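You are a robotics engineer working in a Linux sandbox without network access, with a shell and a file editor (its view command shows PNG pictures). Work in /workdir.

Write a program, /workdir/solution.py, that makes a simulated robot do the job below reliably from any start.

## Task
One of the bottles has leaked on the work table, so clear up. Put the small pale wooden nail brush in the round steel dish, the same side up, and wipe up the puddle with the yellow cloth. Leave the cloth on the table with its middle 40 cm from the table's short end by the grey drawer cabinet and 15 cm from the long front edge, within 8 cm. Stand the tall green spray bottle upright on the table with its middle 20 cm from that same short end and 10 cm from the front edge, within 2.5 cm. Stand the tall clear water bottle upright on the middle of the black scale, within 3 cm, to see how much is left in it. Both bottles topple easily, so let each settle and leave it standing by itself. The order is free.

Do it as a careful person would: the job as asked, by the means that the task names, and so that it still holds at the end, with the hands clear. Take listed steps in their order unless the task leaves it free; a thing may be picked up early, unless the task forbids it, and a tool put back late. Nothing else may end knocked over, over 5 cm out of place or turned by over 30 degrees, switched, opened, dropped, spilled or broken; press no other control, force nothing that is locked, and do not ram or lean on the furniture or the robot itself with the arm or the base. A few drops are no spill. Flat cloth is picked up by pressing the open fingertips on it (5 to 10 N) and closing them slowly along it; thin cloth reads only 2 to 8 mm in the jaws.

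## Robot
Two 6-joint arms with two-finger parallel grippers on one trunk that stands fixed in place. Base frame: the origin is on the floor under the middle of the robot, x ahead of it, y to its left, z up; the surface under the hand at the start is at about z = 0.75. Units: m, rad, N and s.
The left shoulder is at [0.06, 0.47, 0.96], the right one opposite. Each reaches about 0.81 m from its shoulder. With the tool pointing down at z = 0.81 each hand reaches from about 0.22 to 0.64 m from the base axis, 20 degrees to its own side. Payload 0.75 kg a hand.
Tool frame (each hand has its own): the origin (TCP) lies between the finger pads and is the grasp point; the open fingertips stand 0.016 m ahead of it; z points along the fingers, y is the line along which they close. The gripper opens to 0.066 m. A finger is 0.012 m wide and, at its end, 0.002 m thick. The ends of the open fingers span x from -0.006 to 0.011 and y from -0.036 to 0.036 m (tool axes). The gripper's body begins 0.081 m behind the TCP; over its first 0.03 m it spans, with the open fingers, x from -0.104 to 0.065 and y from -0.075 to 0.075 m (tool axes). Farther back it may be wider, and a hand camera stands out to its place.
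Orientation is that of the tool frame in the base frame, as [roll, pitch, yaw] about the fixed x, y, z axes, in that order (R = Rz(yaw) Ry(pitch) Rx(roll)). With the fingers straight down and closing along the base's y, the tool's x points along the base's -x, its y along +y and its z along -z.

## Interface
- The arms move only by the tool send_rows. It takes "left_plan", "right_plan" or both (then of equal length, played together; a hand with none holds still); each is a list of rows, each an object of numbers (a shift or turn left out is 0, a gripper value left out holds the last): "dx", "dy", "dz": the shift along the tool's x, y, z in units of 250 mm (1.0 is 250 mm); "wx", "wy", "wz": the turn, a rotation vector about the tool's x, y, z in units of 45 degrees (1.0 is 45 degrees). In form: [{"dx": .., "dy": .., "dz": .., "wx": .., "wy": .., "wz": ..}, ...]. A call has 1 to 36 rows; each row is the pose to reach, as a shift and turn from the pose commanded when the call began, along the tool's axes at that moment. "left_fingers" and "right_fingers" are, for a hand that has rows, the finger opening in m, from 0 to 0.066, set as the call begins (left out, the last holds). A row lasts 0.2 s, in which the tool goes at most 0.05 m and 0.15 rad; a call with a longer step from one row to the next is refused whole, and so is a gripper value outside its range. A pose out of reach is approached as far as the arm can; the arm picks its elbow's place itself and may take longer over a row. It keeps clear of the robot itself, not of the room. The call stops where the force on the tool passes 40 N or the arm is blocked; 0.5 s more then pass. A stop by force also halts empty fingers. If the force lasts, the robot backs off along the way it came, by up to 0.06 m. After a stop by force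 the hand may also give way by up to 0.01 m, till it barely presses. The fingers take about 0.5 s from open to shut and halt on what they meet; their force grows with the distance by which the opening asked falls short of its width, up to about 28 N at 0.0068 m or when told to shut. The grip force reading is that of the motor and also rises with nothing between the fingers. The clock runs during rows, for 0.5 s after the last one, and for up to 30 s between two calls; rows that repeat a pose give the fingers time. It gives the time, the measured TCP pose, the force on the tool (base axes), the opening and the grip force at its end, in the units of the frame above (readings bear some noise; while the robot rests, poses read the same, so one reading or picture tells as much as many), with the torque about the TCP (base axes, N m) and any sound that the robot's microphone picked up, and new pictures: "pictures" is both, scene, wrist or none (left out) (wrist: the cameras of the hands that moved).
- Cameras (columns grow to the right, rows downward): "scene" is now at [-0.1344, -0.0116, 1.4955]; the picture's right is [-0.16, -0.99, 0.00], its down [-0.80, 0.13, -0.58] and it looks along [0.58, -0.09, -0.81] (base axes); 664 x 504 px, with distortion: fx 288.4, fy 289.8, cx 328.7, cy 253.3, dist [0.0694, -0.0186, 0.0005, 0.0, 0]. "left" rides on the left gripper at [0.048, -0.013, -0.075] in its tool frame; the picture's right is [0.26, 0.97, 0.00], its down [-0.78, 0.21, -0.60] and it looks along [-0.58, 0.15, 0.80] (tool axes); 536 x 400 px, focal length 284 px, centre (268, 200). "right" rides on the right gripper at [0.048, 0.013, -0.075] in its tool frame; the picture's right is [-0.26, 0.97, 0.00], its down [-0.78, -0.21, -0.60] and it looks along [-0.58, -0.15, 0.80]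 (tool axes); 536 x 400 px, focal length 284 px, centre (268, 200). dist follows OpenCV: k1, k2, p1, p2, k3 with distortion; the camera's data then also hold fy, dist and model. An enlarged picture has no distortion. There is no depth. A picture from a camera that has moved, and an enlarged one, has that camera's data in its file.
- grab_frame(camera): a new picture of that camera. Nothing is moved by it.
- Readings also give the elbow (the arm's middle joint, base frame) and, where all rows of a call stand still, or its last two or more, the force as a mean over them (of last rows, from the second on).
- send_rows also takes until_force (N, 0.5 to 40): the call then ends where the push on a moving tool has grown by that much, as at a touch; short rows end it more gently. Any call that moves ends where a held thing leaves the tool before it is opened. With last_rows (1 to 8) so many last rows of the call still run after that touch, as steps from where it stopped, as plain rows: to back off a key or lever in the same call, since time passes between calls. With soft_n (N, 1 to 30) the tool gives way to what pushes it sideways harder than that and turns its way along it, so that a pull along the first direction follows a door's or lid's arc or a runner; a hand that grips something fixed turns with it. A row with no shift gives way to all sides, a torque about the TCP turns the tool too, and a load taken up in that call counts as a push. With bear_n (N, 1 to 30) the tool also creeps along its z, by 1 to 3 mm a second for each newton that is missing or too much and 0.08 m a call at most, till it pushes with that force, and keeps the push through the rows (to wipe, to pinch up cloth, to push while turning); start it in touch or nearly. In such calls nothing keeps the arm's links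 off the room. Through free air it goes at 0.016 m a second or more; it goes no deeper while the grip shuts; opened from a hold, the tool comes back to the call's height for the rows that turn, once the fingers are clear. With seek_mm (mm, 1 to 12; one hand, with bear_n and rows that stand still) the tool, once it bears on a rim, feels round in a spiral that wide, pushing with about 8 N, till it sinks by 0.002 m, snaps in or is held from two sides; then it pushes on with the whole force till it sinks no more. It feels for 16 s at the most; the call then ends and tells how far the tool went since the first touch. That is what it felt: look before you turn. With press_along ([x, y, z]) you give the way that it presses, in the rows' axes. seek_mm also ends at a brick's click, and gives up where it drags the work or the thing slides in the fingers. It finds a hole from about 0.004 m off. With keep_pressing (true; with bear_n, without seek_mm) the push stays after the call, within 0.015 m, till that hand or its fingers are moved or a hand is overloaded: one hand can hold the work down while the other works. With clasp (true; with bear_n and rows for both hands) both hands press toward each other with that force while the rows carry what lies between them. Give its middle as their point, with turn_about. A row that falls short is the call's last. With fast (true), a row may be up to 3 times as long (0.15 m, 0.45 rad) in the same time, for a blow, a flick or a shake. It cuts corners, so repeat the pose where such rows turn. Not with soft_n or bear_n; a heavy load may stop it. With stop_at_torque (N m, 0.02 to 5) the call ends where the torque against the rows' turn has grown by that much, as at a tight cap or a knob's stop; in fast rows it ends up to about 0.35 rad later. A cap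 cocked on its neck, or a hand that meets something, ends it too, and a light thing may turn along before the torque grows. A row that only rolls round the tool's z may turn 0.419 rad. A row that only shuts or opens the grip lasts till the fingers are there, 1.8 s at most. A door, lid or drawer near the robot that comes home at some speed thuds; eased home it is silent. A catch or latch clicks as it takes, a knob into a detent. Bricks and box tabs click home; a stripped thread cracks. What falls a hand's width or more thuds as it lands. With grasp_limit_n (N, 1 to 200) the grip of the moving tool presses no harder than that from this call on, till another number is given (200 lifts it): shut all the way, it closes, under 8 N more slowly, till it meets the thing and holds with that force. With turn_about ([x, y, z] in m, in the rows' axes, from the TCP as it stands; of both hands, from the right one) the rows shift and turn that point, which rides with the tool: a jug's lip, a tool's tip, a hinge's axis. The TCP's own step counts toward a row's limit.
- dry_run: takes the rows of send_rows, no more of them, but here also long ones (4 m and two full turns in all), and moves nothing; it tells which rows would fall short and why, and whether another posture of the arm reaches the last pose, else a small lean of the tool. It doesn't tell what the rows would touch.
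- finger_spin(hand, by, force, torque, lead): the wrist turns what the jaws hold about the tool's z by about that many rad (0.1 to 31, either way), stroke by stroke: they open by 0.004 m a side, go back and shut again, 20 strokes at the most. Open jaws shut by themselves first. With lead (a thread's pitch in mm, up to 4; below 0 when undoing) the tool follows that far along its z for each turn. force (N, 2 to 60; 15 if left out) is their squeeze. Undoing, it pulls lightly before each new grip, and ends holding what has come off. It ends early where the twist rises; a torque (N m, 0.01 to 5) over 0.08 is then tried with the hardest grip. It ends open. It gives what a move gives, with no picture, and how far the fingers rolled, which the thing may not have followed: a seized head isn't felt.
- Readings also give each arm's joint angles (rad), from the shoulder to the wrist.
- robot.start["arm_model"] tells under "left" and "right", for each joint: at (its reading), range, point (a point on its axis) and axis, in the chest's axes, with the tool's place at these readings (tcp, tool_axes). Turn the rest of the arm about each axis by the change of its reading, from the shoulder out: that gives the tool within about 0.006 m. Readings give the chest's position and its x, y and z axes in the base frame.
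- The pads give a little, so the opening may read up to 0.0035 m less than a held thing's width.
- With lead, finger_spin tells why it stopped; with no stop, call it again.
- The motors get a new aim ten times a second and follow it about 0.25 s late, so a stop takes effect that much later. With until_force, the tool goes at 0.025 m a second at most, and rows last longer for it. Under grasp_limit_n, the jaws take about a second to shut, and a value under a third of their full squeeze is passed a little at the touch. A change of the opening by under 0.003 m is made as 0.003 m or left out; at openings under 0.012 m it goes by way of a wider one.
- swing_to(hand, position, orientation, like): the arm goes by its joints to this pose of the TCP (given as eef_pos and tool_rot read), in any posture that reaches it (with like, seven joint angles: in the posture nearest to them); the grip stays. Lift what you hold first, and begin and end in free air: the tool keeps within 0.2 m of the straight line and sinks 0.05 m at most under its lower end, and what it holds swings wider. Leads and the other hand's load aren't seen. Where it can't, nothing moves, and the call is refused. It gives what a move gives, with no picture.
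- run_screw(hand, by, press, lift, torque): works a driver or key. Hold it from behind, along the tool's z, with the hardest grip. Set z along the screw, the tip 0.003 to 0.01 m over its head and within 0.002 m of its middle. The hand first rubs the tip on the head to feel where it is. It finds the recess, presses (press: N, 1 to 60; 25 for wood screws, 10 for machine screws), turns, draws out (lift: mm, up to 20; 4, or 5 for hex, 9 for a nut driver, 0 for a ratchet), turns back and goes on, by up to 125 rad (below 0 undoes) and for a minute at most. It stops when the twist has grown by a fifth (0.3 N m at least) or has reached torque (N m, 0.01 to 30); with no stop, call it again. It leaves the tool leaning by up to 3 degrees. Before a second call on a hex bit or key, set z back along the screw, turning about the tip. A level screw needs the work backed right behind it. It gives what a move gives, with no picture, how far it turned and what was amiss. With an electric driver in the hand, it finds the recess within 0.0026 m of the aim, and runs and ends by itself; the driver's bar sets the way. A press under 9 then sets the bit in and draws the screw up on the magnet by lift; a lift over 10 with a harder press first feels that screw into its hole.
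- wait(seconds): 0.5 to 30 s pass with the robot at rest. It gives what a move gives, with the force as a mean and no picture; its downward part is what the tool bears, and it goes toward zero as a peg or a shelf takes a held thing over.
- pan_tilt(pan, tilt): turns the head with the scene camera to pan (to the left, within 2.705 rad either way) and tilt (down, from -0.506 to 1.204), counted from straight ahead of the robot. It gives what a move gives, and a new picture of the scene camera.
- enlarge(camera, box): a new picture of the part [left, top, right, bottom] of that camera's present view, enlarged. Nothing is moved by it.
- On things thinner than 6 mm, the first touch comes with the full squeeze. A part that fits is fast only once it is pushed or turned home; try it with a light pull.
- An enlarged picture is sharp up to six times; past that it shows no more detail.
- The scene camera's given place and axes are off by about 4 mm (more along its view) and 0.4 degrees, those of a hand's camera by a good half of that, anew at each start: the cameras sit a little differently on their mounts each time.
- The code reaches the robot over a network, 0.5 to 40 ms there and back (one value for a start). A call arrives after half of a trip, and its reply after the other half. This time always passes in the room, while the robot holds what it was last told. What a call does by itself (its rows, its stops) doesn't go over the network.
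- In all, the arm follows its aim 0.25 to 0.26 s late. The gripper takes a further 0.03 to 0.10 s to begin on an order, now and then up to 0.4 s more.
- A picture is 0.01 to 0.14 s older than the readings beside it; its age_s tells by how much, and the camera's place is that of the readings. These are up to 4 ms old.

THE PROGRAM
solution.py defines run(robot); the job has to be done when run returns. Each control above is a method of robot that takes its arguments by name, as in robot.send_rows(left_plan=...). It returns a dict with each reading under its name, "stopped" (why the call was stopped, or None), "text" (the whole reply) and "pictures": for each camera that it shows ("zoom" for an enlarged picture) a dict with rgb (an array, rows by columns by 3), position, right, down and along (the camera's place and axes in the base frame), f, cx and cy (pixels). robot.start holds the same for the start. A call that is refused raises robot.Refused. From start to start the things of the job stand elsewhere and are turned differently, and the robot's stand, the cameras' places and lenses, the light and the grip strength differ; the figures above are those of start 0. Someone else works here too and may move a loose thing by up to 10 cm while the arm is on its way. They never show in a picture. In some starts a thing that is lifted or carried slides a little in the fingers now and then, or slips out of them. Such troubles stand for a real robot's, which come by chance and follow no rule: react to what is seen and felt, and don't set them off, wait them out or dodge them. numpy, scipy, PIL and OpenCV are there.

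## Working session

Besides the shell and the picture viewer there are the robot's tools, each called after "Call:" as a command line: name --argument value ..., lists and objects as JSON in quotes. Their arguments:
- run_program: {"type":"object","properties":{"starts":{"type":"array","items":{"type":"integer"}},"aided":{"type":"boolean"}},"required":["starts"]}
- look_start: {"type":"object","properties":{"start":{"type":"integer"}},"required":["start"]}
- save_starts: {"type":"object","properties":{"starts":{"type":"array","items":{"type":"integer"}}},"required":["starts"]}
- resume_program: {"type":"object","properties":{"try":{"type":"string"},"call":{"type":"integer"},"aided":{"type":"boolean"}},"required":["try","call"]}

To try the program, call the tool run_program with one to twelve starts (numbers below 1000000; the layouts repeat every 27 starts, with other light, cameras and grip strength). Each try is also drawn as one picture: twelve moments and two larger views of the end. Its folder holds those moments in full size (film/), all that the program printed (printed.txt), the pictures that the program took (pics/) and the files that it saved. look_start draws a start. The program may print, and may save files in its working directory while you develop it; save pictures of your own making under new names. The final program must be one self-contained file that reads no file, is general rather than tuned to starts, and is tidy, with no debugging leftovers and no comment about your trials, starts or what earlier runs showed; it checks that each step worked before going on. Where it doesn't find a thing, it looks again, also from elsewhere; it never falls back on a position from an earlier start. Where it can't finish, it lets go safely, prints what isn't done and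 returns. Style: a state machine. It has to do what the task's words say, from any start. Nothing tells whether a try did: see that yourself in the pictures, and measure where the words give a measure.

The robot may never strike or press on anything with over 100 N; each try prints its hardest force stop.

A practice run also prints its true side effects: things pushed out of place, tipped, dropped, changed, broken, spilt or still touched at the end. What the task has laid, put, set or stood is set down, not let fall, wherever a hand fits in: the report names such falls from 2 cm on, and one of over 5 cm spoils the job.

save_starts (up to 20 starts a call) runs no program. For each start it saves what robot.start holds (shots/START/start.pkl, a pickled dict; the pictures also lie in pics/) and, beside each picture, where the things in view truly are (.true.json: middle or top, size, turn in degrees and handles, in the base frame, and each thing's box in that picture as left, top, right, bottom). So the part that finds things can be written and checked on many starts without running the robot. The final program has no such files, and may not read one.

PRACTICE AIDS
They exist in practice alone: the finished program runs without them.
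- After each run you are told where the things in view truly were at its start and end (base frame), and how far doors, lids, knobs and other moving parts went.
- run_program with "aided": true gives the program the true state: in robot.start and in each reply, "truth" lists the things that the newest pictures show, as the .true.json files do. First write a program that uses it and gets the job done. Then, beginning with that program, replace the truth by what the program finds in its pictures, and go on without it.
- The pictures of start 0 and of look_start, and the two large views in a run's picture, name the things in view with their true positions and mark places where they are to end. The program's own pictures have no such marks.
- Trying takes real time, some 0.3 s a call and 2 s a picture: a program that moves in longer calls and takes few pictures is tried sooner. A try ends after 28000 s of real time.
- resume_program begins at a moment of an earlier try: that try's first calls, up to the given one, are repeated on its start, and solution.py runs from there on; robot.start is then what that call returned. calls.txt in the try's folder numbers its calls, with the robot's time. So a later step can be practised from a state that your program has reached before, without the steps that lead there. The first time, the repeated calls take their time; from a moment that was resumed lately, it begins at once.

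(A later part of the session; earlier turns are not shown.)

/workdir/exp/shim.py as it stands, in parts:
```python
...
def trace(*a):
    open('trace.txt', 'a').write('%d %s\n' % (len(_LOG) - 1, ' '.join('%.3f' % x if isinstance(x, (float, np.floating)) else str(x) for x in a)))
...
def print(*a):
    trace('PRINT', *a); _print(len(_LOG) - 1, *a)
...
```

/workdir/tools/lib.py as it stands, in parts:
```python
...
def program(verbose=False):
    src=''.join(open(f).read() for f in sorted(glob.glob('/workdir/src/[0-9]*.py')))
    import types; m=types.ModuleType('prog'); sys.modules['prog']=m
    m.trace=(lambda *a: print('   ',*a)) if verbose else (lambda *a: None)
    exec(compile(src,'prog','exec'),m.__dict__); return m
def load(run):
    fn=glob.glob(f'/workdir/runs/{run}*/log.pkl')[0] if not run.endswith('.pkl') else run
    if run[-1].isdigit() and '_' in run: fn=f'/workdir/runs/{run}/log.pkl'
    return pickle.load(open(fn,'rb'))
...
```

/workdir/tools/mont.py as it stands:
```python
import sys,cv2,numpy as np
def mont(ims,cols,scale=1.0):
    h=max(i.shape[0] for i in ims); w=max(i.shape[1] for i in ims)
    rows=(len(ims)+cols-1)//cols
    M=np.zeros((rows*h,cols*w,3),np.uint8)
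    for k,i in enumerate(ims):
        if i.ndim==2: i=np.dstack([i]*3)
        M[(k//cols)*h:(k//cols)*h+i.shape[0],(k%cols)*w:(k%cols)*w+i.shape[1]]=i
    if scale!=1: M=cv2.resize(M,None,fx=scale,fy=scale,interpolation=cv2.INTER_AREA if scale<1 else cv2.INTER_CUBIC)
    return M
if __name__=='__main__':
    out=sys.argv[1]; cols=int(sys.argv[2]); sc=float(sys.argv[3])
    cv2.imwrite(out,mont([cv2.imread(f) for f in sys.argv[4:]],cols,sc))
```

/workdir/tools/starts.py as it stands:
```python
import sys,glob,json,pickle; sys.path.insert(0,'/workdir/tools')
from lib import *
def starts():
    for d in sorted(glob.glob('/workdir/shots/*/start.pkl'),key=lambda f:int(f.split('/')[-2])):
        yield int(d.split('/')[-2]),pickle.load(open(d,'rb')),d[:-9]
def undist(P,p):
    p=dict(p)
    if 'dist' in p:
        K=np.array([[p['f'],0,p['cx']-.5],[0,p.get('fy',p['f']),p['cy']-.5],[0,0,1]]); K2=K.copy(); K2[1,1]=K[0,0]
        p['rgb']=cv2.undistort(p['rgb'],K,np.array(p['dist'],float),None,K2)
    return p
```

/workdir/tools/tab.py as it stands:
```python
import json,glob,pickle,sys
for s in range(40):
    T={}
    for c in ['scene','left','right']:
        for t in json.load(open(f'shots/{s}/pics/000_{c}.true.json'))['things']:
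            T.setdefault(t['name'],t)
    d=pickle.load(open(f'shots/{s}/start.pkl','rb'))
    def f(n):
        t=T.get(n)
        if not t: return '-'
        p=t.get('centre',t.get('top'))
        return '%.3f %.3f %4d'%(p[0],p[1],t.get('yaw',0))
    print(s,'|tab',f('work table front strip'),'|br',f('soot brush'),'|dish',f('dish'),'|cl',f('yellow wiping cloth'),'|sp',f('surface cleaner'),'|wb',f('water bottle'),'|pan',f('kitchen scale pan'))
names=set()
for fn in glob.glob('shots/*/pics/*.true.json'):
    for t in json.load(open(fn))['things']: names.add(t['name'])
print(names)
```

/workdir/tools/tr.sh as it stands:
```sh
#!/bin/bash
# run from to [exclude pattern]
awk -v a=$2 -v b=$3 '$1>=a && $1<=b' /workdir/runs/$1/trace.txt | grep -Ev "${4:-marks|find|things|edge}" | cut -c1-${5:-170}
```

View /workdir/v/a.png

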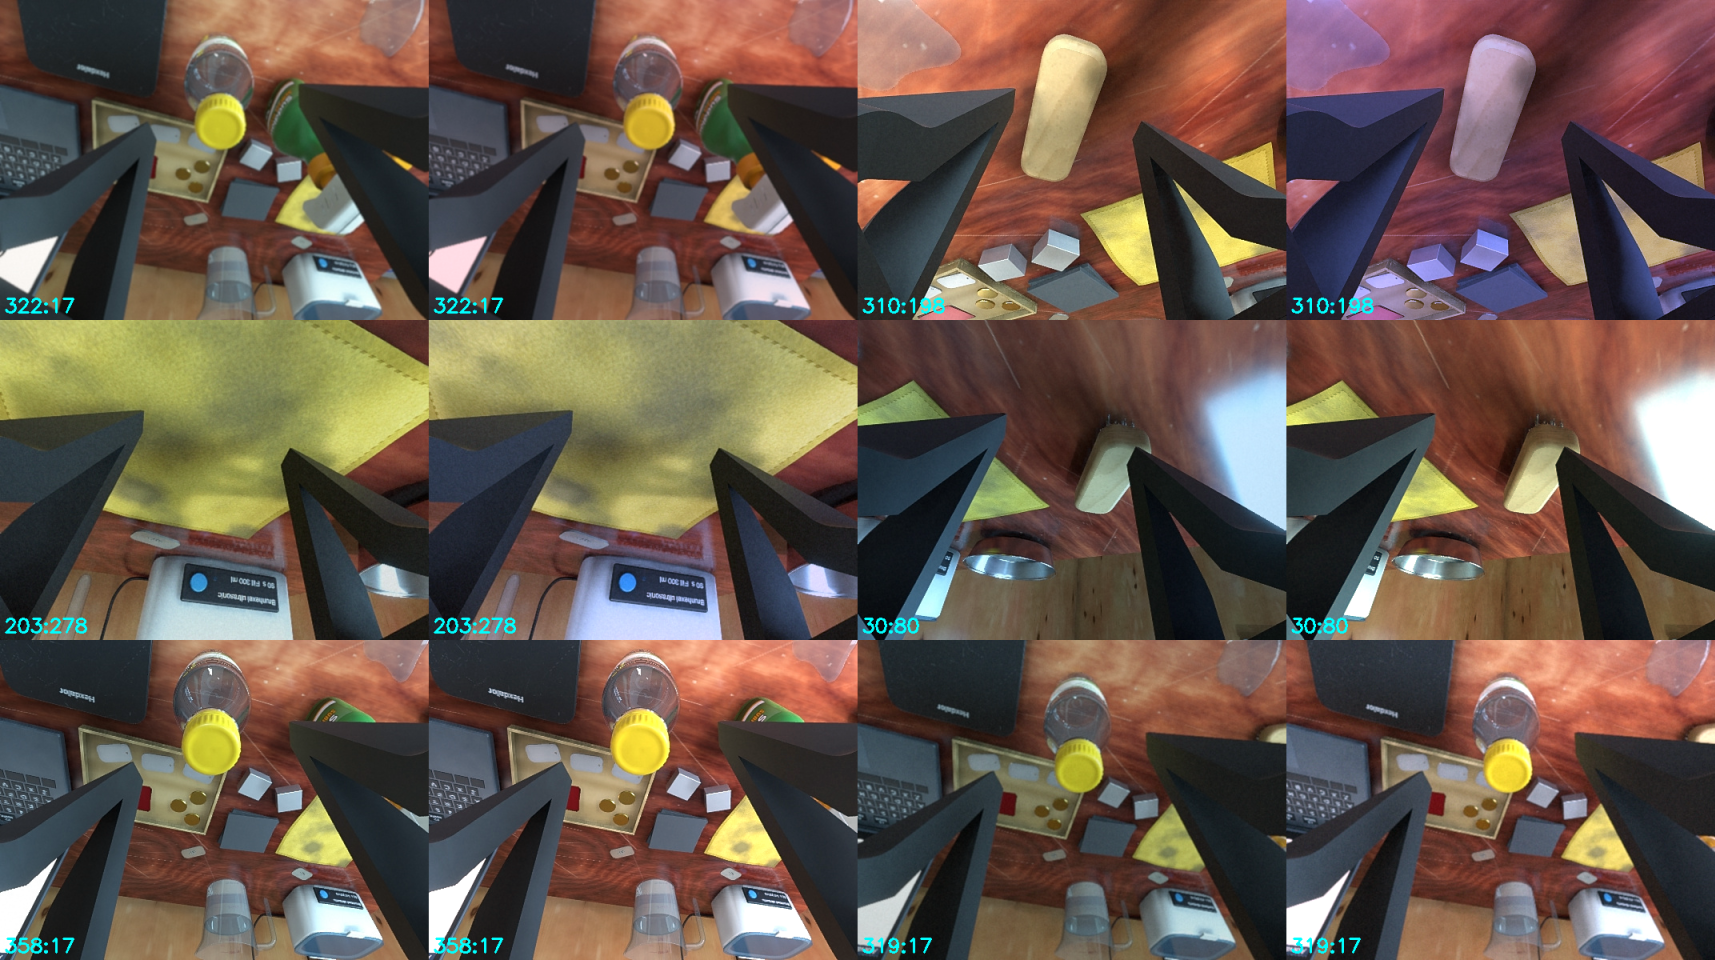

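```bash
cd /workdir && ls shots/322 shots/322/pics; python - <<'EOF'
import json
for c in ('scene','left','right'):
    t=json.load(open(f'/workdir/shots/322/pics/000_{c}.true.json'))
    t=t['things'] if isinstance(t,dict) else t
    print(c,[(x['name'],x.get('box')) for x in t][:30])
EOF
python - <<'EOF'
import sys; sys.path.insert(0,'/workdir/tools')
from starts import *
ims=[]
for n,s,d in starts():
    if n in (203,322,310,30,358,313,323,343): ims+=[cv2.resize(s['pictures'][c]['rgb'][...,::-1],(400,300)) for c in ('scene','left','right')]
cv2.imwrite('/workdir/v/a.png',mont(ims,6,0.75))
EOF
```

```text
shots/322:
pics
start.pkl

shots/322/pics:
000_left.json
000_left.png
000_left.true.json
000_right.json
000_right.png
000_right.true.json
000_scene.json
000_scene.png
000_scene.true.json
scene [('soot brush', [184, 296, 207, 330]), ('dish', None), ('yellow wiping cloth', [213, 230, 274, 273]), ('work table front strip', None), ('surface cleaner', [296, 233, 316, 297]), ('water bottle', [336, 246, 361, 302]), ('kitchen scale pan', None), ('surface cleaner trigger', [302, 254, 308, 264]), ('lid', [344, 238, 357, 250]), ('aluminium block', [309, 254, 315, 265]), ('aluminium block', [278, 251, 295, 267]), ('steel tag', [329, 254, 343, 262]), ('steel tag', [350, 253, 364, 260]), ('brass disc', None), ('kitchen scale', [368, 263, 443, 332]), ('tray of blanks', [319, 226, 393, 267])]
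left [('soot brush', [243, 0, 296, 82]), ('dish', None), ('yellow wiping cloth', [135, 128, 231, 224]), ('work table front strip', None), ('surface cleaner', [0, 0, 28, 71]), ('water bottle', None), ('kitchen scale pan', None), ('surface cleaner trigger', None), ('lid', None), ('aluminium block', [0, 82, 31, 114]), ('aluminium block', [46, 105, 77, 112]), ('steel tag', None), ('steel tag', None), ('brass disc', None), ('kitchen scale', None), ('tray of blanks', None)]
right [('soot brush', None), ('dish', None), ('yellow wiping cloth', [402, 188, 536, 264]), ('work table front strip', None), ('surface cleaner', [285, 89, 387, 322]), ('water bottle', [112, 93, 228, 240]), ('kitchen scale pan', None), ('surface cleaner trigger', [315, 147, 348, 182]), ('lid', [90, 238, 138, 291]), ('aluminium block', [299, 184, 315, 218]), ('aluminium block', [365, 174, 395, 211]), ('steel tag', [229, 206, 267, 226]), ('steel tag', [186, 214, 222, 237]), ('brass disc', [255, 233, 276, 249]), ('kitchen scale', [0, 0, 134, 222]), ('tray of blanks', [174, 188, 299, 298])]
```

View /workdir/v/a.png

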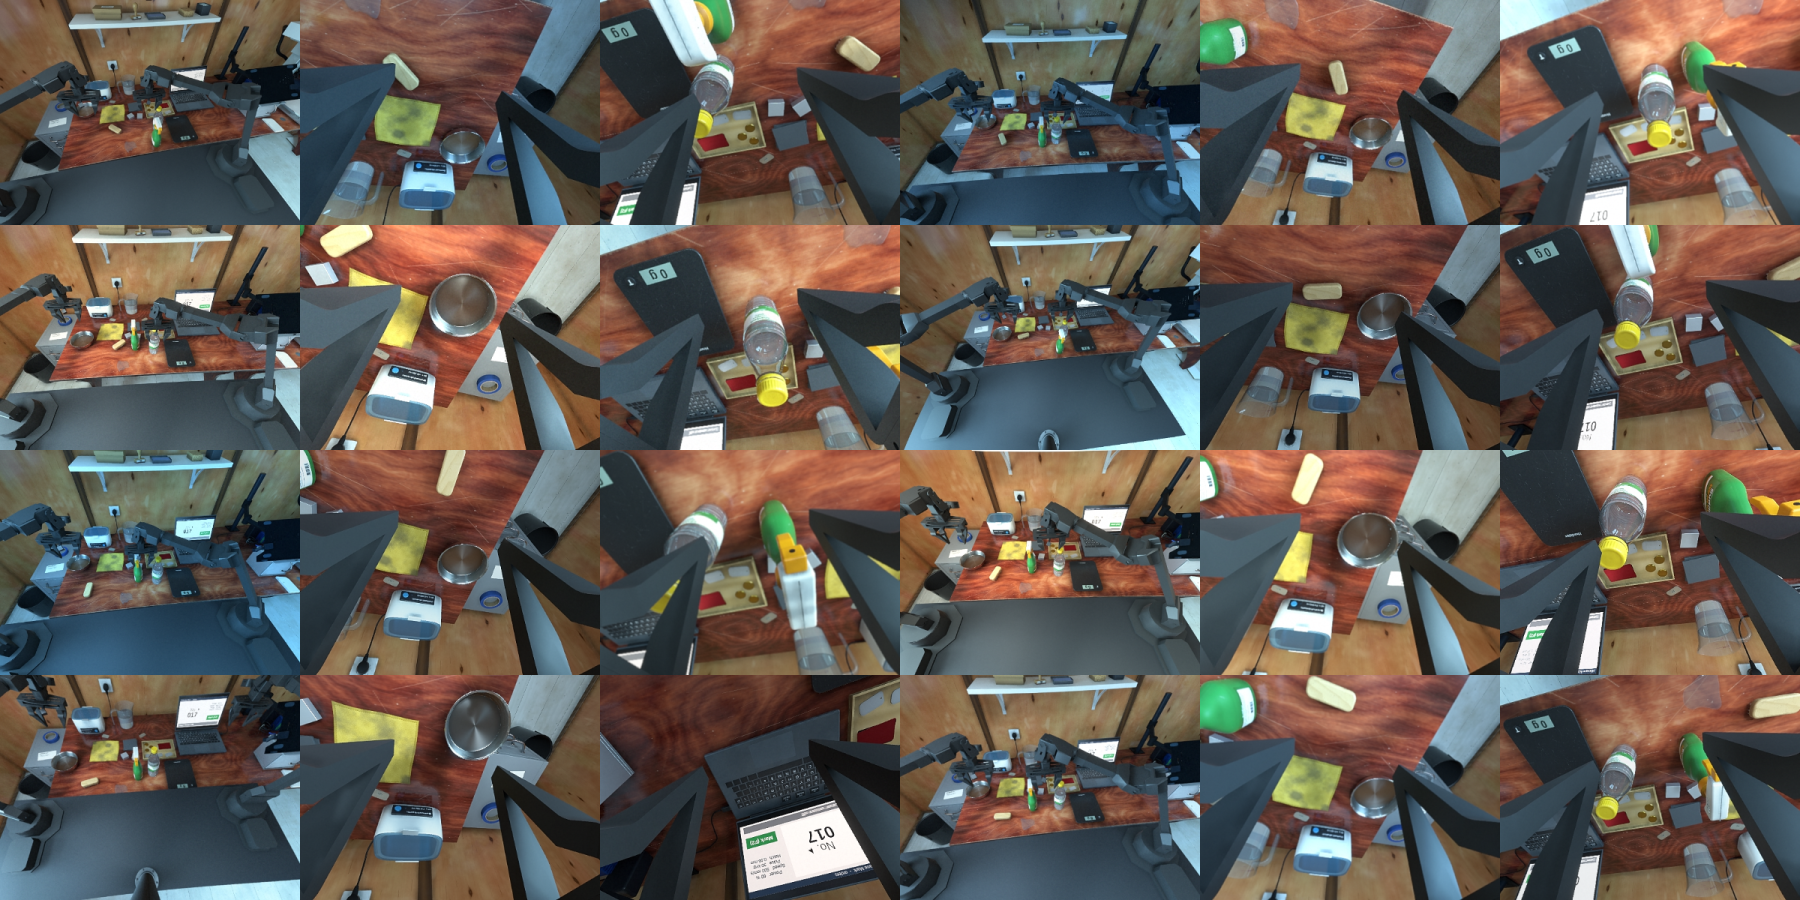

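```bash
cd /workdir && cat > tools/t_col.py <<'EOF'
import sys; sys.path.insert(0,'/workdir/tools')
from starts import *
import os
np.set_printoptions(precision=2,suppress=True,linewidth=200)
def hsv(c):
    h=cv2.cvtColor(np.float32(c).reshape(-1,1,3),cv2.COLOR_RGB2HSV)[:,0]; h[:,0]=(h[:,0]+30)%360-30; h[:,1]*=255; return h
if not os.path.exists('/tmp/col.pkl') or 'new' in sys.argv:
    D=[]
    for n,s,d in starts():
        for c in ('scene','left','right'):
            rgb=s['pictures'][c]['rgb']; sm=cv2.GaussianBlur(np.float32(rgb),(0,0),0.8)
            t=json.load(open(f'{d}pics/000_{c}.true.json')); t=t['things'] if isinstance(t,dict) else t
            M={}
            for x in t:
                b=x.get('box'); key={'soot brush':'brush','yellow wiping cloth':'cloth','lid':'cap'}.get(x['name'])
                if b and key:
                    px=sm[b[1]:b[3],b[0]:b[2]].reshape(-1,3); h=hsv(px)
                    ok=(h[:,0]>(28 if key=='brush' else 40))&(h[:,0]<(130 if key=='brush' else 90))&(h[:,2]>70)&(h[:,1]>{'brush':5,'cloth':60,'cap':120}[key])
                    if ok.mean()>0.25 and ok.sum()>25:
                        px=px[ok]; px=px[h[ok,2]>=np.median(h[ok,2])]; M[key]=np.median(px,axis=0)
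            D.append((n,c,np.float32(sm[::4,::4]),M))
    pickle.dump(D,open('/tmp/col.pkl','wb'))
D=pickle.load(open('/tmp/col.pkl','rb'))
def wood(im,c):
    if c=='scene': im=im[55:]
    px=im.reshape(-1,3); h=hsv(px); px=px[(px[:,0]>np.maximum(1.15*px[:,1:].max(axis=1),30))&(h[:,0]<22)]
    return np.median(px,axis=0)
def grey(im,lo,hi=230):
    px=im.reshape(-1,3); h=hsv(px); ok=(px[:,2]>0.85*px[:,0])&(px[:,2]>0.8*px[:,1])&(px.max(axis=1)>lo)&(px.max(axis=1)<hi)
    px=px[ok]; return np.median(px/px[:,1:2],axis=0)
if __name__=='__main__':
  for cams in (['scene'],['left','right']):
    E=[e for e in D if e[1] in cams]; W=np.array([wood(e[2],e[1]) for e in E]); W0=np.median(W,axis=0)
    print(cams,'wood',W0,np.std(np.log(W/W[:,1:2]),axis=0))
    G={lo:np.array([grey(e[2],lo) for e in E]) for lo in (30,60,100)}
    for lo in G: print('grey',lo,np.median(G[lo],axis=0),np.std(np.log(G[lo]),axis=0))
    chroma=lambda g: g/np.exp(np.log(g).mean(axis=1,keepdims=True))
    gw=chroma(W0/W); gg={lo:chroma(np.median(G[lo],axis=0)/G[lo]) for lo in G}
    V={'none':gw**0,'wood':gw,'wood/2':gw**0.5,'grey30':gg[30],'grey60':gg[60],'grey100':gg[100],'grey60^.7':gg[60]**0.7,'g.5 w.3':gg[60]**0.5*gw**0.3,'g.5 w.5':gg[60]**0.5*gw**0.5}
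    for name,g in V.items():
        row='%-10s'%name
        for m in ('cap','cloth','brush'):
            h=hsv([e[3][m]*g[i] for i,e in enumerate(E) if m in e[3]])
            row+=' | %s%3d H %3.0f %3.0f %3.0f %3.0f S %3.0f %3.0f %3.0f %3.0f'%(m[:2],len(h),*np.percentile(h[:,0],[0,5,95,100]),*np.percentile(h[:,1],[0,5,95,100]))
        h=hsv(W*g); print(row,'| wo H %.0f %.0f S %.0f %.0f'%(*np.percentile(h[:,0],[0,100]),*np.percentile(h[:,1],[0,100])))
EOF
python tools/t_col.py
```

```text
['scene'] wood [121.41  71.69  58.11] [0.04 0.   0.03]
grey 30 [0.79 1.   1.15] [0.05 0.   0.03]
grey 60 [0.79 1.   1.15] [0.04 0.   0.03]
grey 100 [0.79 1.   1.13] [0.04 0.   0.03]
none       | ca 79 H  53  55  65  82 S 131 138 176 179 | cl 99 H  52  54  65  87 S 107 116 133 142 | br 98 H  43  45  61  71 S  37  46  73  82 | wo H 9 15 S 82 153
wood       | ca 79 H  55  56  64  67 S 130 137 175 180 | cl 99 H  54  57  63  66 S 117 119 128 131 | br 98 H  43  48  62  89 S  41  47  65  69 | wo H 13 13 S 133 133
wood/2     | ca 79 H  54  55  64  73 S 132 139 176 180 | cl 99 H  53  55  63  75 S 115 117 130 135 | br 98 H  45  47  59  71 S  39  50  66  73 | wo H 12 14 S 110 143
grey30     | ca 79 H  55  56  62  64 S 131 136 177 180 | cl 99 H  56  57  61  64 S 116 119 128 130 | br 98 H  46  47  58  94 S  39  50  65  72 | wo H 10 14 S 127 145
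grey60     | ca 79 H  55  56  62  64 S 131 136 176 178 | cl 99 H  56  57  61  65 S 116 118 127 130 | br 98 H  47  47  58  94 S  38  50  65  72 | wo H 10 14 S 125 143
grey100    | ca 79 H  54  56  65  76 S 132 137 176 180 | cl 99 H  56  57  63  84 S 105 118 128 129 | br 98 H  45  47  64  91 S  40  45  68  69 | wo H 7 14 S 93 146
grey60^.7  | ca 79 H  54  56  62  68 S 132 137 176 178 | cl 99 H  56  57  60  72 S 114 118 128 130 | br 98 H  46  49  56  81 S  38  50  64  67 | wo H 10 14 S 115 146
g.5 w.3    | ca 79 H  54  56  63  66 S 131 137 175 179 | cl 99 H  55  57  60  69 S 115 119 127 129 | br 98 H  46  49  57  83 S  39  50  63  66 | wo H 11 14 S 121 142
g.5 w.5    | ca 79 H  55  55  63  64 S 131 137 175 179 | cl 99 H  56  57  61  65 S 117 120 127 130 | br 98 H  45  48  58  91 S  40  49  63  68 | wo H 12 14 S 129 138
['left', 'right'] wood [124.55  71.62  57.67] [0.05 0.   0.04]
grey 30 [0.82 1.   1.12] [0.03 0.   0.02]
grey 60 [0.82 1.   1.12] [0.04 0.   0.03]
grey 100 [0.87 1.   1.07] [0.05 0.   0.03]
none       | ca 88 H  53  56  62  63 S 159 166 188 190 | cl136 H  49  54  63  81 S  86 114 139 152 | br119 H  32  44  61 115 S  31  39  75 117 | wo H 7 16 S 105 154
wood       | ca 88 H  54  54  64  67 S 160 166 188 191 | cl136 H  47  53  67  68 S  92 117 133 155 | br119 H  31  43  70  88 S  40  46  71 118 | wo H 13 13 S 137 137
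wood/2     | ca 88 H  54  56  62  65 S 161 167 187 190 | cl136 H  49  55  64  72 S  89 118 134 154 | br119 H  32  46  65  82 S  38  45  68 117 | wo H 10 14 S 122 146
grey30     | ca 88 H  55  56  63  64 S 158 167 188 191 | cl136 H  50  55  62  64 S  91 115 133 152 | br119 H  31  45  67  80 S  34  44  71 124 | wo H 8 15 S 125 153
grey60     | ca 88 H  55  55  62  64 S 159 167 187 191 | cl136 H  50  54  63  64 S  90 117 135 152 | br119 H  31  44  64  80 S  35  45  73 125 | wo H 8 15 S 123 151
grey100    | ca 88 H  51  52  66  68 S 159 166 189 190 | cl136 H  48  53  64  77 S  87 114 135 152 | br119 H  29  41  63  75 S  33  45  71 133 | wo H 8 14 S 121 150
grey60^.7  | ca 88 H  56  56  62  63 S 159 168 186 190 | cl136 H  50  55  62  64 S  89 117 134 152 | br119 H  31  45  60  73 S  37  44  71 122 | wo H 8 15 S 123 150
g.5 w.3    | ca 88 H  55  56  62  64 S 160 167 187 190 | cl136 H  49  55  63  64 S  90 117 132 153 | br119 H  31  46  62  78 S  38  45  69 121 | wo H 9 14 S 127 146
g.5 w.5    | ca 88 H  55  56  62  64 S 160 167 188 190 | cl136 H  48  54  64  66 S  91 116 133 154 | br119 H  31  45  65  85 S  38  47  71 121 | wo H 10 14 S 130 144
```

```bash
cd /workdir && grep -E " move " runs/019_start313/trace.txt; tools/tr.sh 019_start313 180 206 "marks|edge|state|find|things|gains|uncov|slide" 200; python - <<'EOF'
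import sys; sys.path.insert(0,'/workdir/tools')
from lib import *
np.set_printoptions(precision=3,suppress=True,linewidth=200)
P=program()
for run,rng in (('019_start313',range(150,206)),('015_start203',range(366,382))):
    log=load(run)
    for i in rng:
        n,k,o=log[i]
        if n=='send_rows' and 'right_plan' in k:
            R=P.Rotation.from_euler('xyz',o['right_tool_rot']).as_matrix(); w=np.array(o['right_eef_pos'])-0.1997*R[:,2]-[0.06,-0.47,0.96]
            print(i,np.array(o['right_eef_pos']),'F',np.array(o['right_ft_force']),'J',np.array(o['right_joint angles']),'span %.3f'%np.linalg.norm(w),'STOP' if o['stopped'] else '')
EOF
```

```text
8 move water bottle right [ 0.383  -0.1792  0.955 ] 0.000 0.000 [ 0.3678 -0.3381  0.973 ] 0.000 2 0.070
72 move brush left [0.4409 0.1341 0.775 ] -1.318 0.000 [0.476 0.304 0.789] -0.418 2 0.171
134 move spray bottle right [ 0.2896 -0.14    0.957 ] -0.008 0.550 [0.2953 0.1284 0.957 ] 1.192 2 1.221
221 move spray bottle right [ 0.3014 -0.142   0.957 ] -0.015 0.550 [0.2954 0.1283 0.957 ] 1.185 2 1.217
311 move spray bottle left [0.2942 0.1353 0.957 ] -2.008 0.000 [0.3185 0.2229 0.957 ] -1.408 2 0.241
367 move cloth left [0.59  0.124 0.768] -0.578 0.550 [0.2882 0.0186 0.768 ] -0.785 2 0.000
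183 TRUTH surface cleaner [0.291 0.04  0.872] 46.000 1 [0.759, 0.985]
183 at right [0.2948 0.0416 0.9695] [ 1.3881  2.6454 -1.4534] 0.024
184 look right True [ 1.112  -0.1896 -1.5921] [ 0.9717 -4.9038 -1.4937]
188 TRUTH surface cleaner [0.292 0.073 0.87 ] 54.000 0 [0.758, 0.983]
188 at right [0.2944 0.0735 0.9686] [ 0.3414  4.7566 -2.3937] 0.024
189 look right True [ 1.198  -0.1652 -1.5602] [ 1.057  -4.8311 -1.5871]
193 TRUTH surface cleaner [0.292 0.099 0.869] 62.000 1 [0.756, 0.983]
193 at right [0.2958 0.1013 0.9673] [ 1.0856  2.7232 -3.6871] 0.024
194 look right True [ 1.2327 -0.1206 -1.5276] [ 1.2766 -4.2285 -1.3801]
198 TRUTH surface cleaner [0.295 0.129 0.866] 69.000 1 [0.753, 0.979]
198 at right [0.2971 0.131  0.9641] [ 1.7793  2.6009 -6.8801] 0.024
199 TRUTH surface cleaner [0.293 0.126 0.865] 69.000 1 [0.752, 0.978]
199 at right [0.2962 0.1291 0.963 ] [ 0.8793  0.702  -7.9801] 0.024
200 at right [0.2959 0.1289 0.9628] [ 0.5794  0.5034 -8.1801] 0.024
201 STOPPED stopped in row 3 (right hand): the force on the tool passed its limit at 40 N (the readings are from after the stop); the commanded pose is now the measured one
201 PRINT carry: the right arm was stopped: stopped in row 3 (right hand): the force on the tool passed its limit at 40 N (the readings are from after the stop); the commanded pose is now the measured
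202 TRUTH surface cleaner [0.292 0.096 0.862] 61.000 0 [0.75, 0.975]
202 at right [0.2952 0.0976 0.9603] [  0.5082  -0.9579 -10.6801] 0.024
203 TRUTH surface cleaner [0.292 0.065 0.865] 53.000 1 [0.752, 0.978]
203 at right [0.2939 0.0658 0.9639] [-0.165  -2.9241 -7.0801] 0.024
204 TRUTH surface cleaner [0.29  0.036 0.869] 46.000 1 [0.755, 0.982]
204 at right [0.2909 0.0368 0.9671] [-2.538  -2.0774 -3.8801] 0.024
205 TRUTH surface cleaner [0.289 0.008 0.87 ] 38.000 1 [0.757, 0.984]
205 at right [0.2911 0.0079 0.9688] [-1.7165 -1.1612 -2.1801] 0.024
206 TRUTH surface cleaner [ 0.293 -0.025  0.87 ] 30.000 2 [0.757, 0.984]
206 at right [ 0.2929 -0.0244  0.969 ] [ 0.7963 -3.6812 -1.9801] 0.024
150 [ 0.284 -0.136  0.962] F [ 0.1 -5.3 -2.3] J [ 1.23   0.077  0.     1.915 -0.616  1.047  1.522] span 0.395 
152 [ 0.284 -0.136  0.966] F [ -0.3   0.7 -15.2] J [ 1.227  0.068  0.     1.913 -0.607  1.051  1.475] span 0.396 
153 [ 0.285 -0.136  0.971] F [  0.1   0.5 -15.9] J [ 1.225  0.059  0.     1.904 -0.604  1.052  1.468] span 0.398 
158 [ 0.29  -0.108  0.972] F [ -5.7 -16.4  -6.2] J [ 1.227  0.11   0.     1.84  -0.592  1.009  1.349] span 0.413 
163 [ 0.286 -0.075  0.97 ] F [ -5.8 -16.9  -7.1] J [ 1.246  0.164  0.     1.773 -0.569  0.955  1.223] span 0.427 
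168 [ 0.285 -0.046  0.971] F [ -6.2 -16.3  -6.1] J [ 1.246  0.213  0.     1.695 -0.513  0.92   1.059] span 0.444 
173 [ 0.285 -0.016  0.971] F [ -7.5 -18.3  -6.6] J [ 1.246  0.271  0.     1.609 -0.463  0.885  0.911] span 0.461 
178 [0.288 0.012 0.97 ] F [ -7.2 -19.   -7.5] J [ 1.234  0.337  0.     1.515 -0.382  0.857  0.726] span 0.479 
183 [0.29  0.043 0.971] F [ -7.6 -21.4  -9.6] J [ 1.232  0.41   0.     1.395 -0.307  0.855  0.55 ] span 0.500 
188 [0.289 0.074 0.97 ] F [ -9.7 -23.   -9.1] J [ 1.225  0.492  0.     1.269 -0.213  0.853  0.363] span 0.521 
193 [0.291 0.102 0.969] F [-10.3 -26.5 -10.6] J [ 1.213  0.593  0.     1.094 -0.096  0.923  0.152] span 0.546 
198 [0.293 0.131 0.966] F [-13.9 -31.6 -11.2] J [ 1.208  0.712  0.     0.897 -0.023  0.986 -0.007] span 0.569 
199 [0.292 0.129 0.964] F [ 9.8 28.  -2.5] J [ 1.204  0.712  0.     0.897 -0.012  0.998 -0.021] span 0.569 
200 [0.291 0.129 0.964] F [ 9.4 24.6 -6.1] J [ 1.204  0.712  0.     0.899 -0.01   0.998 -0.021] span 0.569 
201 [0.291 0.129 0.962] F [-2.  -5.4 -2.5] J [ 1.204  0.712  0.     0.906 -0.01   0.991 -0.021] span 0.568 STOP
202 [0.291 0.098 0.962] F [10.8 28.4  1. ] J [ 1.21   0.59   0.     1.119 -0.099  0.911  0.157] span 0.542 
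203 [0.289 0.066 0.965] F [10.1 27.5 -4. ] J [ 1.22   0.482  0.     1.297 -0.208  0.857  0.358] span 0.516 
204 [0.286 0.037 0.969] F [10.7 25.1 -5.1] J [ 1.234  0.396  0.     1.426 -0.316  0.85   0.565] span 0.495 
205 [0.287 0.009 0.97 ] F [ 8.6 23.2 -3.9] J [ 1.237  0.319  0.     1.541 -0.393  0.841  0.738] span 0.474 
367 [0.414 0.082 0.956] F [-16.1 -24.3  -4.3] J [ 1.004  0.773  0.     0.822 -0.014  0.998 -0.087] span 0.577 
369 [0.417 0.085 0.958] F [ -8.7 -12.5  -0.2] J [ 1.004  0.782  0.     0.803 -0.014  0.995 -0.087] span 0.578 
370 [0.417 0.086 0.958] F [-18.1 -27.   -1.5] J [ 1.004  0.789  0.     0.791 -0.01   1.005 -0.089] span 0.579 
372 [0.414 0.079 0.977] F [15.2 21.8 -3. ] J [ 1.004  0.756  0.     0.784 -0.021  1.049 -0.084] span 0.580 
373 [0.409 0.077 0.984] F [ -0.7  -1.8 -14.4] J [ 1.011  0.745  0.     0.775 -0.024  1.084 -0.077] span 0.580 
374 [0.409 0.08  0.994] F [12.9 20.2 -3.8] J [ 1.011  0.738  0.     0.763 -0.021  1.082 -0.079] span 0.582 
379 [0.409 0.077 0.993] F [-17.1 -29.2 -13.1] J [ 1.007  0.728  0.     0.785 -0.017  1.07  -0.084] span 0.580 STOP
380 [0.411 0.081 0.979] F [-19.  -30.  -12.2] J [ 1.009  0.761  0.     0.764 -0.016  1.073 -0.082] span 0.581 
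381 [0.413 0.085 0.958] F [12.9 19.1 10.4] J [ 1.009  0.761  0.     0.843 -0.016  0.97  -0.082] span 0.574 
```

```bash
cd /workdir && cat > tools/forces.py <<'EOF'
import sys,os; sys.path.insert(0,'/workdir/tools')
from lib import *
P=program(); R={}
for run in sorted(r for r in os.listdir('/workdir/runs') if r[:3] in sys.argv[1:]):
    log=load(run); st={}; cur=None; kind=None
    for l in open(f'/workdir/runs/{run}/trace.txt'):
        w=l.split()
        if w[1]=='move': kind=w[2]
        if w[1]=='state': cur=w[2]
        if w[1]=='at': st[int(w[0])]=(cur,kind,w[2])
    for i,(cur,kind,side) in st.items():
        n,k,o=log[i]
        if n!='send_rows' or 'bear_n' in k: continue
        Rm=P.Rotation.from_euler('xyz',o[side+'_tool_rot']).as_matrix(); w=np.array(o[side+'_eef_pos'])-0.1997*Rm[:,2]-[0.06,0.47 if side=='left' else -0.47,0.96]
        key=kind if cur in('carry','set_down') else 'free'
        R.setdefault(key,[]).append((np.linalg.norm(w),np.linalg.norm(o[side+'_ft_force'])))
for k,v in R.items():
    v=np.array(v); print(k)
    for lo,hi in ((0,.45),(.45,.5),(.5,.53),(.53,.55),(.55,.56),(.56,.57),(.57,.6)):
        f=v[(v[:,0]>=lo)&(v[:,0]<hi),1]
        if len(f): print('  %.2f-%.2f n=%3d  median %.0f  max %.0f'%(lo,hi,len(f),np.median(f),f.max()))
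EOF
python tools/forces.py 014 015 019; cat tools/t_all.py
```

```text
free
  0.00-0.45 n=380  median 10  max 24
  0.45-0.50 n=313  median 12  max 28
  0.50-0.53 n=244  median 16  max 30
  0.53-0.55 n=267  median 16  max 30
  0.55-0.56 n=121  median 20  max 29
  0.56-0.57 n=127  median 25  max 33
  0.57-0.60 n=115  median 27  max 38
water
  0.00-0.45 n=101  median 11  max 22
  0.45-0.50 n=101  median 18  max 25
  0.50-0.53 n= 33  median 24  max 27
  0.53-0.55 n= 14  median 27  max 30
  0.55-0.56 n=  8  median 16  max 31
  0.56-0.57 n=  6  median 26  max 34
  0.57-0.60 n=  9  median 27  max 40
brush
  0.00-0.45 n=111  median 13  max 19
  0.45-0.50 n= 83  median 15  max 22
  0.50-0.53 n= 53  median 19  max 25
  0.53-0.55 n= 54  median 20  max 27
  0.55-0.56 n= 19  median 23  max 28
  0.56-0.57 n= 14  median 19  max 30
  0.57-0.60 n= 21  median 10  max 32
spray
  0.00-0.45 n=206  median 15  max 22
  0.45-0.50 n= 53  median 22  max 25
  0.50-0.53 n= 52  median 24  max 29
  0.53-0.55 n= 55  median 25  max 33
  0.55-0.56 n= 32  median 22  max 34
  0.56-0.57 n= 29  median 17  max 36
  0.57-0.60 n= 10  median 30  max 35
# plan every layout from the true places
import sys,time,glob,json,pickle; sys.path.insert(0,'/workdir/tools')
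from lib import *
import subprocess,re
P=program()
class R: Refused=Exception
log=load('014_start23'); R.start=log[0][2]
rows=subprocess.run(['python','/workdir/tools/tab.py'],capture_output=True,text=True).stdout.split('\n')[:27]
def fake_spots(J,d):
    def f(chart,table,puddle):
        g=P.COARSE.plane()[::12,::12].reshape(-1,3)
        ok=(g[:,0]>0.29+d[0])&(g[:,0]<0.455+d[0])&(g[:,1]<0.37+d[1])&(g[:,1]>-0.2+d[1])
        for t in J.things.values(): ok&=t.gaps(g)>0.05
        return [(s,30*max(0.055-P.apart(s,puddle).min(initial=1.),0.)) for s in g[ok]]
    return f
def job(row):
    f={w.split()[0]:np.array(w.split()[1:],float) for w in row.split('|')[2:]}
    J=P.Job(R); d=f['wb'][:2]-[0.39,-0.18]
    T=lambda k,v,yaw=None:P.Thing(k,np.r_[v[:2],0.75],np.radians(v[2]) if yaw is None else yaw)
    J.things={P.BRUSH:T(P.BRUSH,f['br']),P.DISH:T(P.DISH,f['dish']),P.SPRAY:T(P.SPRAY,f['sp']),P.WATER:T(P.WATER,f['wb'],0.),P.SCALE:T(P.SCALE,f['pan']-[0.018,0,0],0.)}
    J.table=P.Table(np.r_[d+[0.22,0.42],0.75],0.)
    g=P.COARSE.plane().reshape(-1,3); J.cloth=g[(abs(g[:,:2]-f['cl'][:2])<0.088).all(1)]
    J.puddle=J.wet=g[P.apart(g,d+[0.29,0.02])<0.035]
    P.free_spots=fake_spots(J,d); return J
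def play(J):
    s=''
    for i in range(8):
        t0=time.time(); st=J.choose(); m=J.move
        if st==J.finish: s+=' FINISH'; break
        ln=np.arcsin(m.grasp.R[:,2]@P.direction(m.grasp.heading))
        s+=' | %s %s h%.1f l%.2f>%.1f c%.1f'%(m.thing.kind.name[:2],m.arm.side[0],m.grasp.heading,ln,m.release.heading,m.cost)+(' r3' if len(m.route)>2 else '')+(' %.0fs'%(time.time()-t0) if time.time()-t0>2 else '')
        if m.thing.kind is P.CLOTH:
            s+=''.join(' LEFT:'+k.name for k in (P.BRUSH,P.SPRAY,P.WATER) if not J.is_in_place(k)); break
        J.things[m.thing.kind]=m.goal
        if not J.is_in_place(m.thing.kind): s+=' *'
    return s
if __name__=='__main__':
    for row in rows:
        if len(sys.argv)>1 and row.split()[0] not in sys.argv[1:]: continue
        print(row.split()[0],play(job(row)),flush=True)
```

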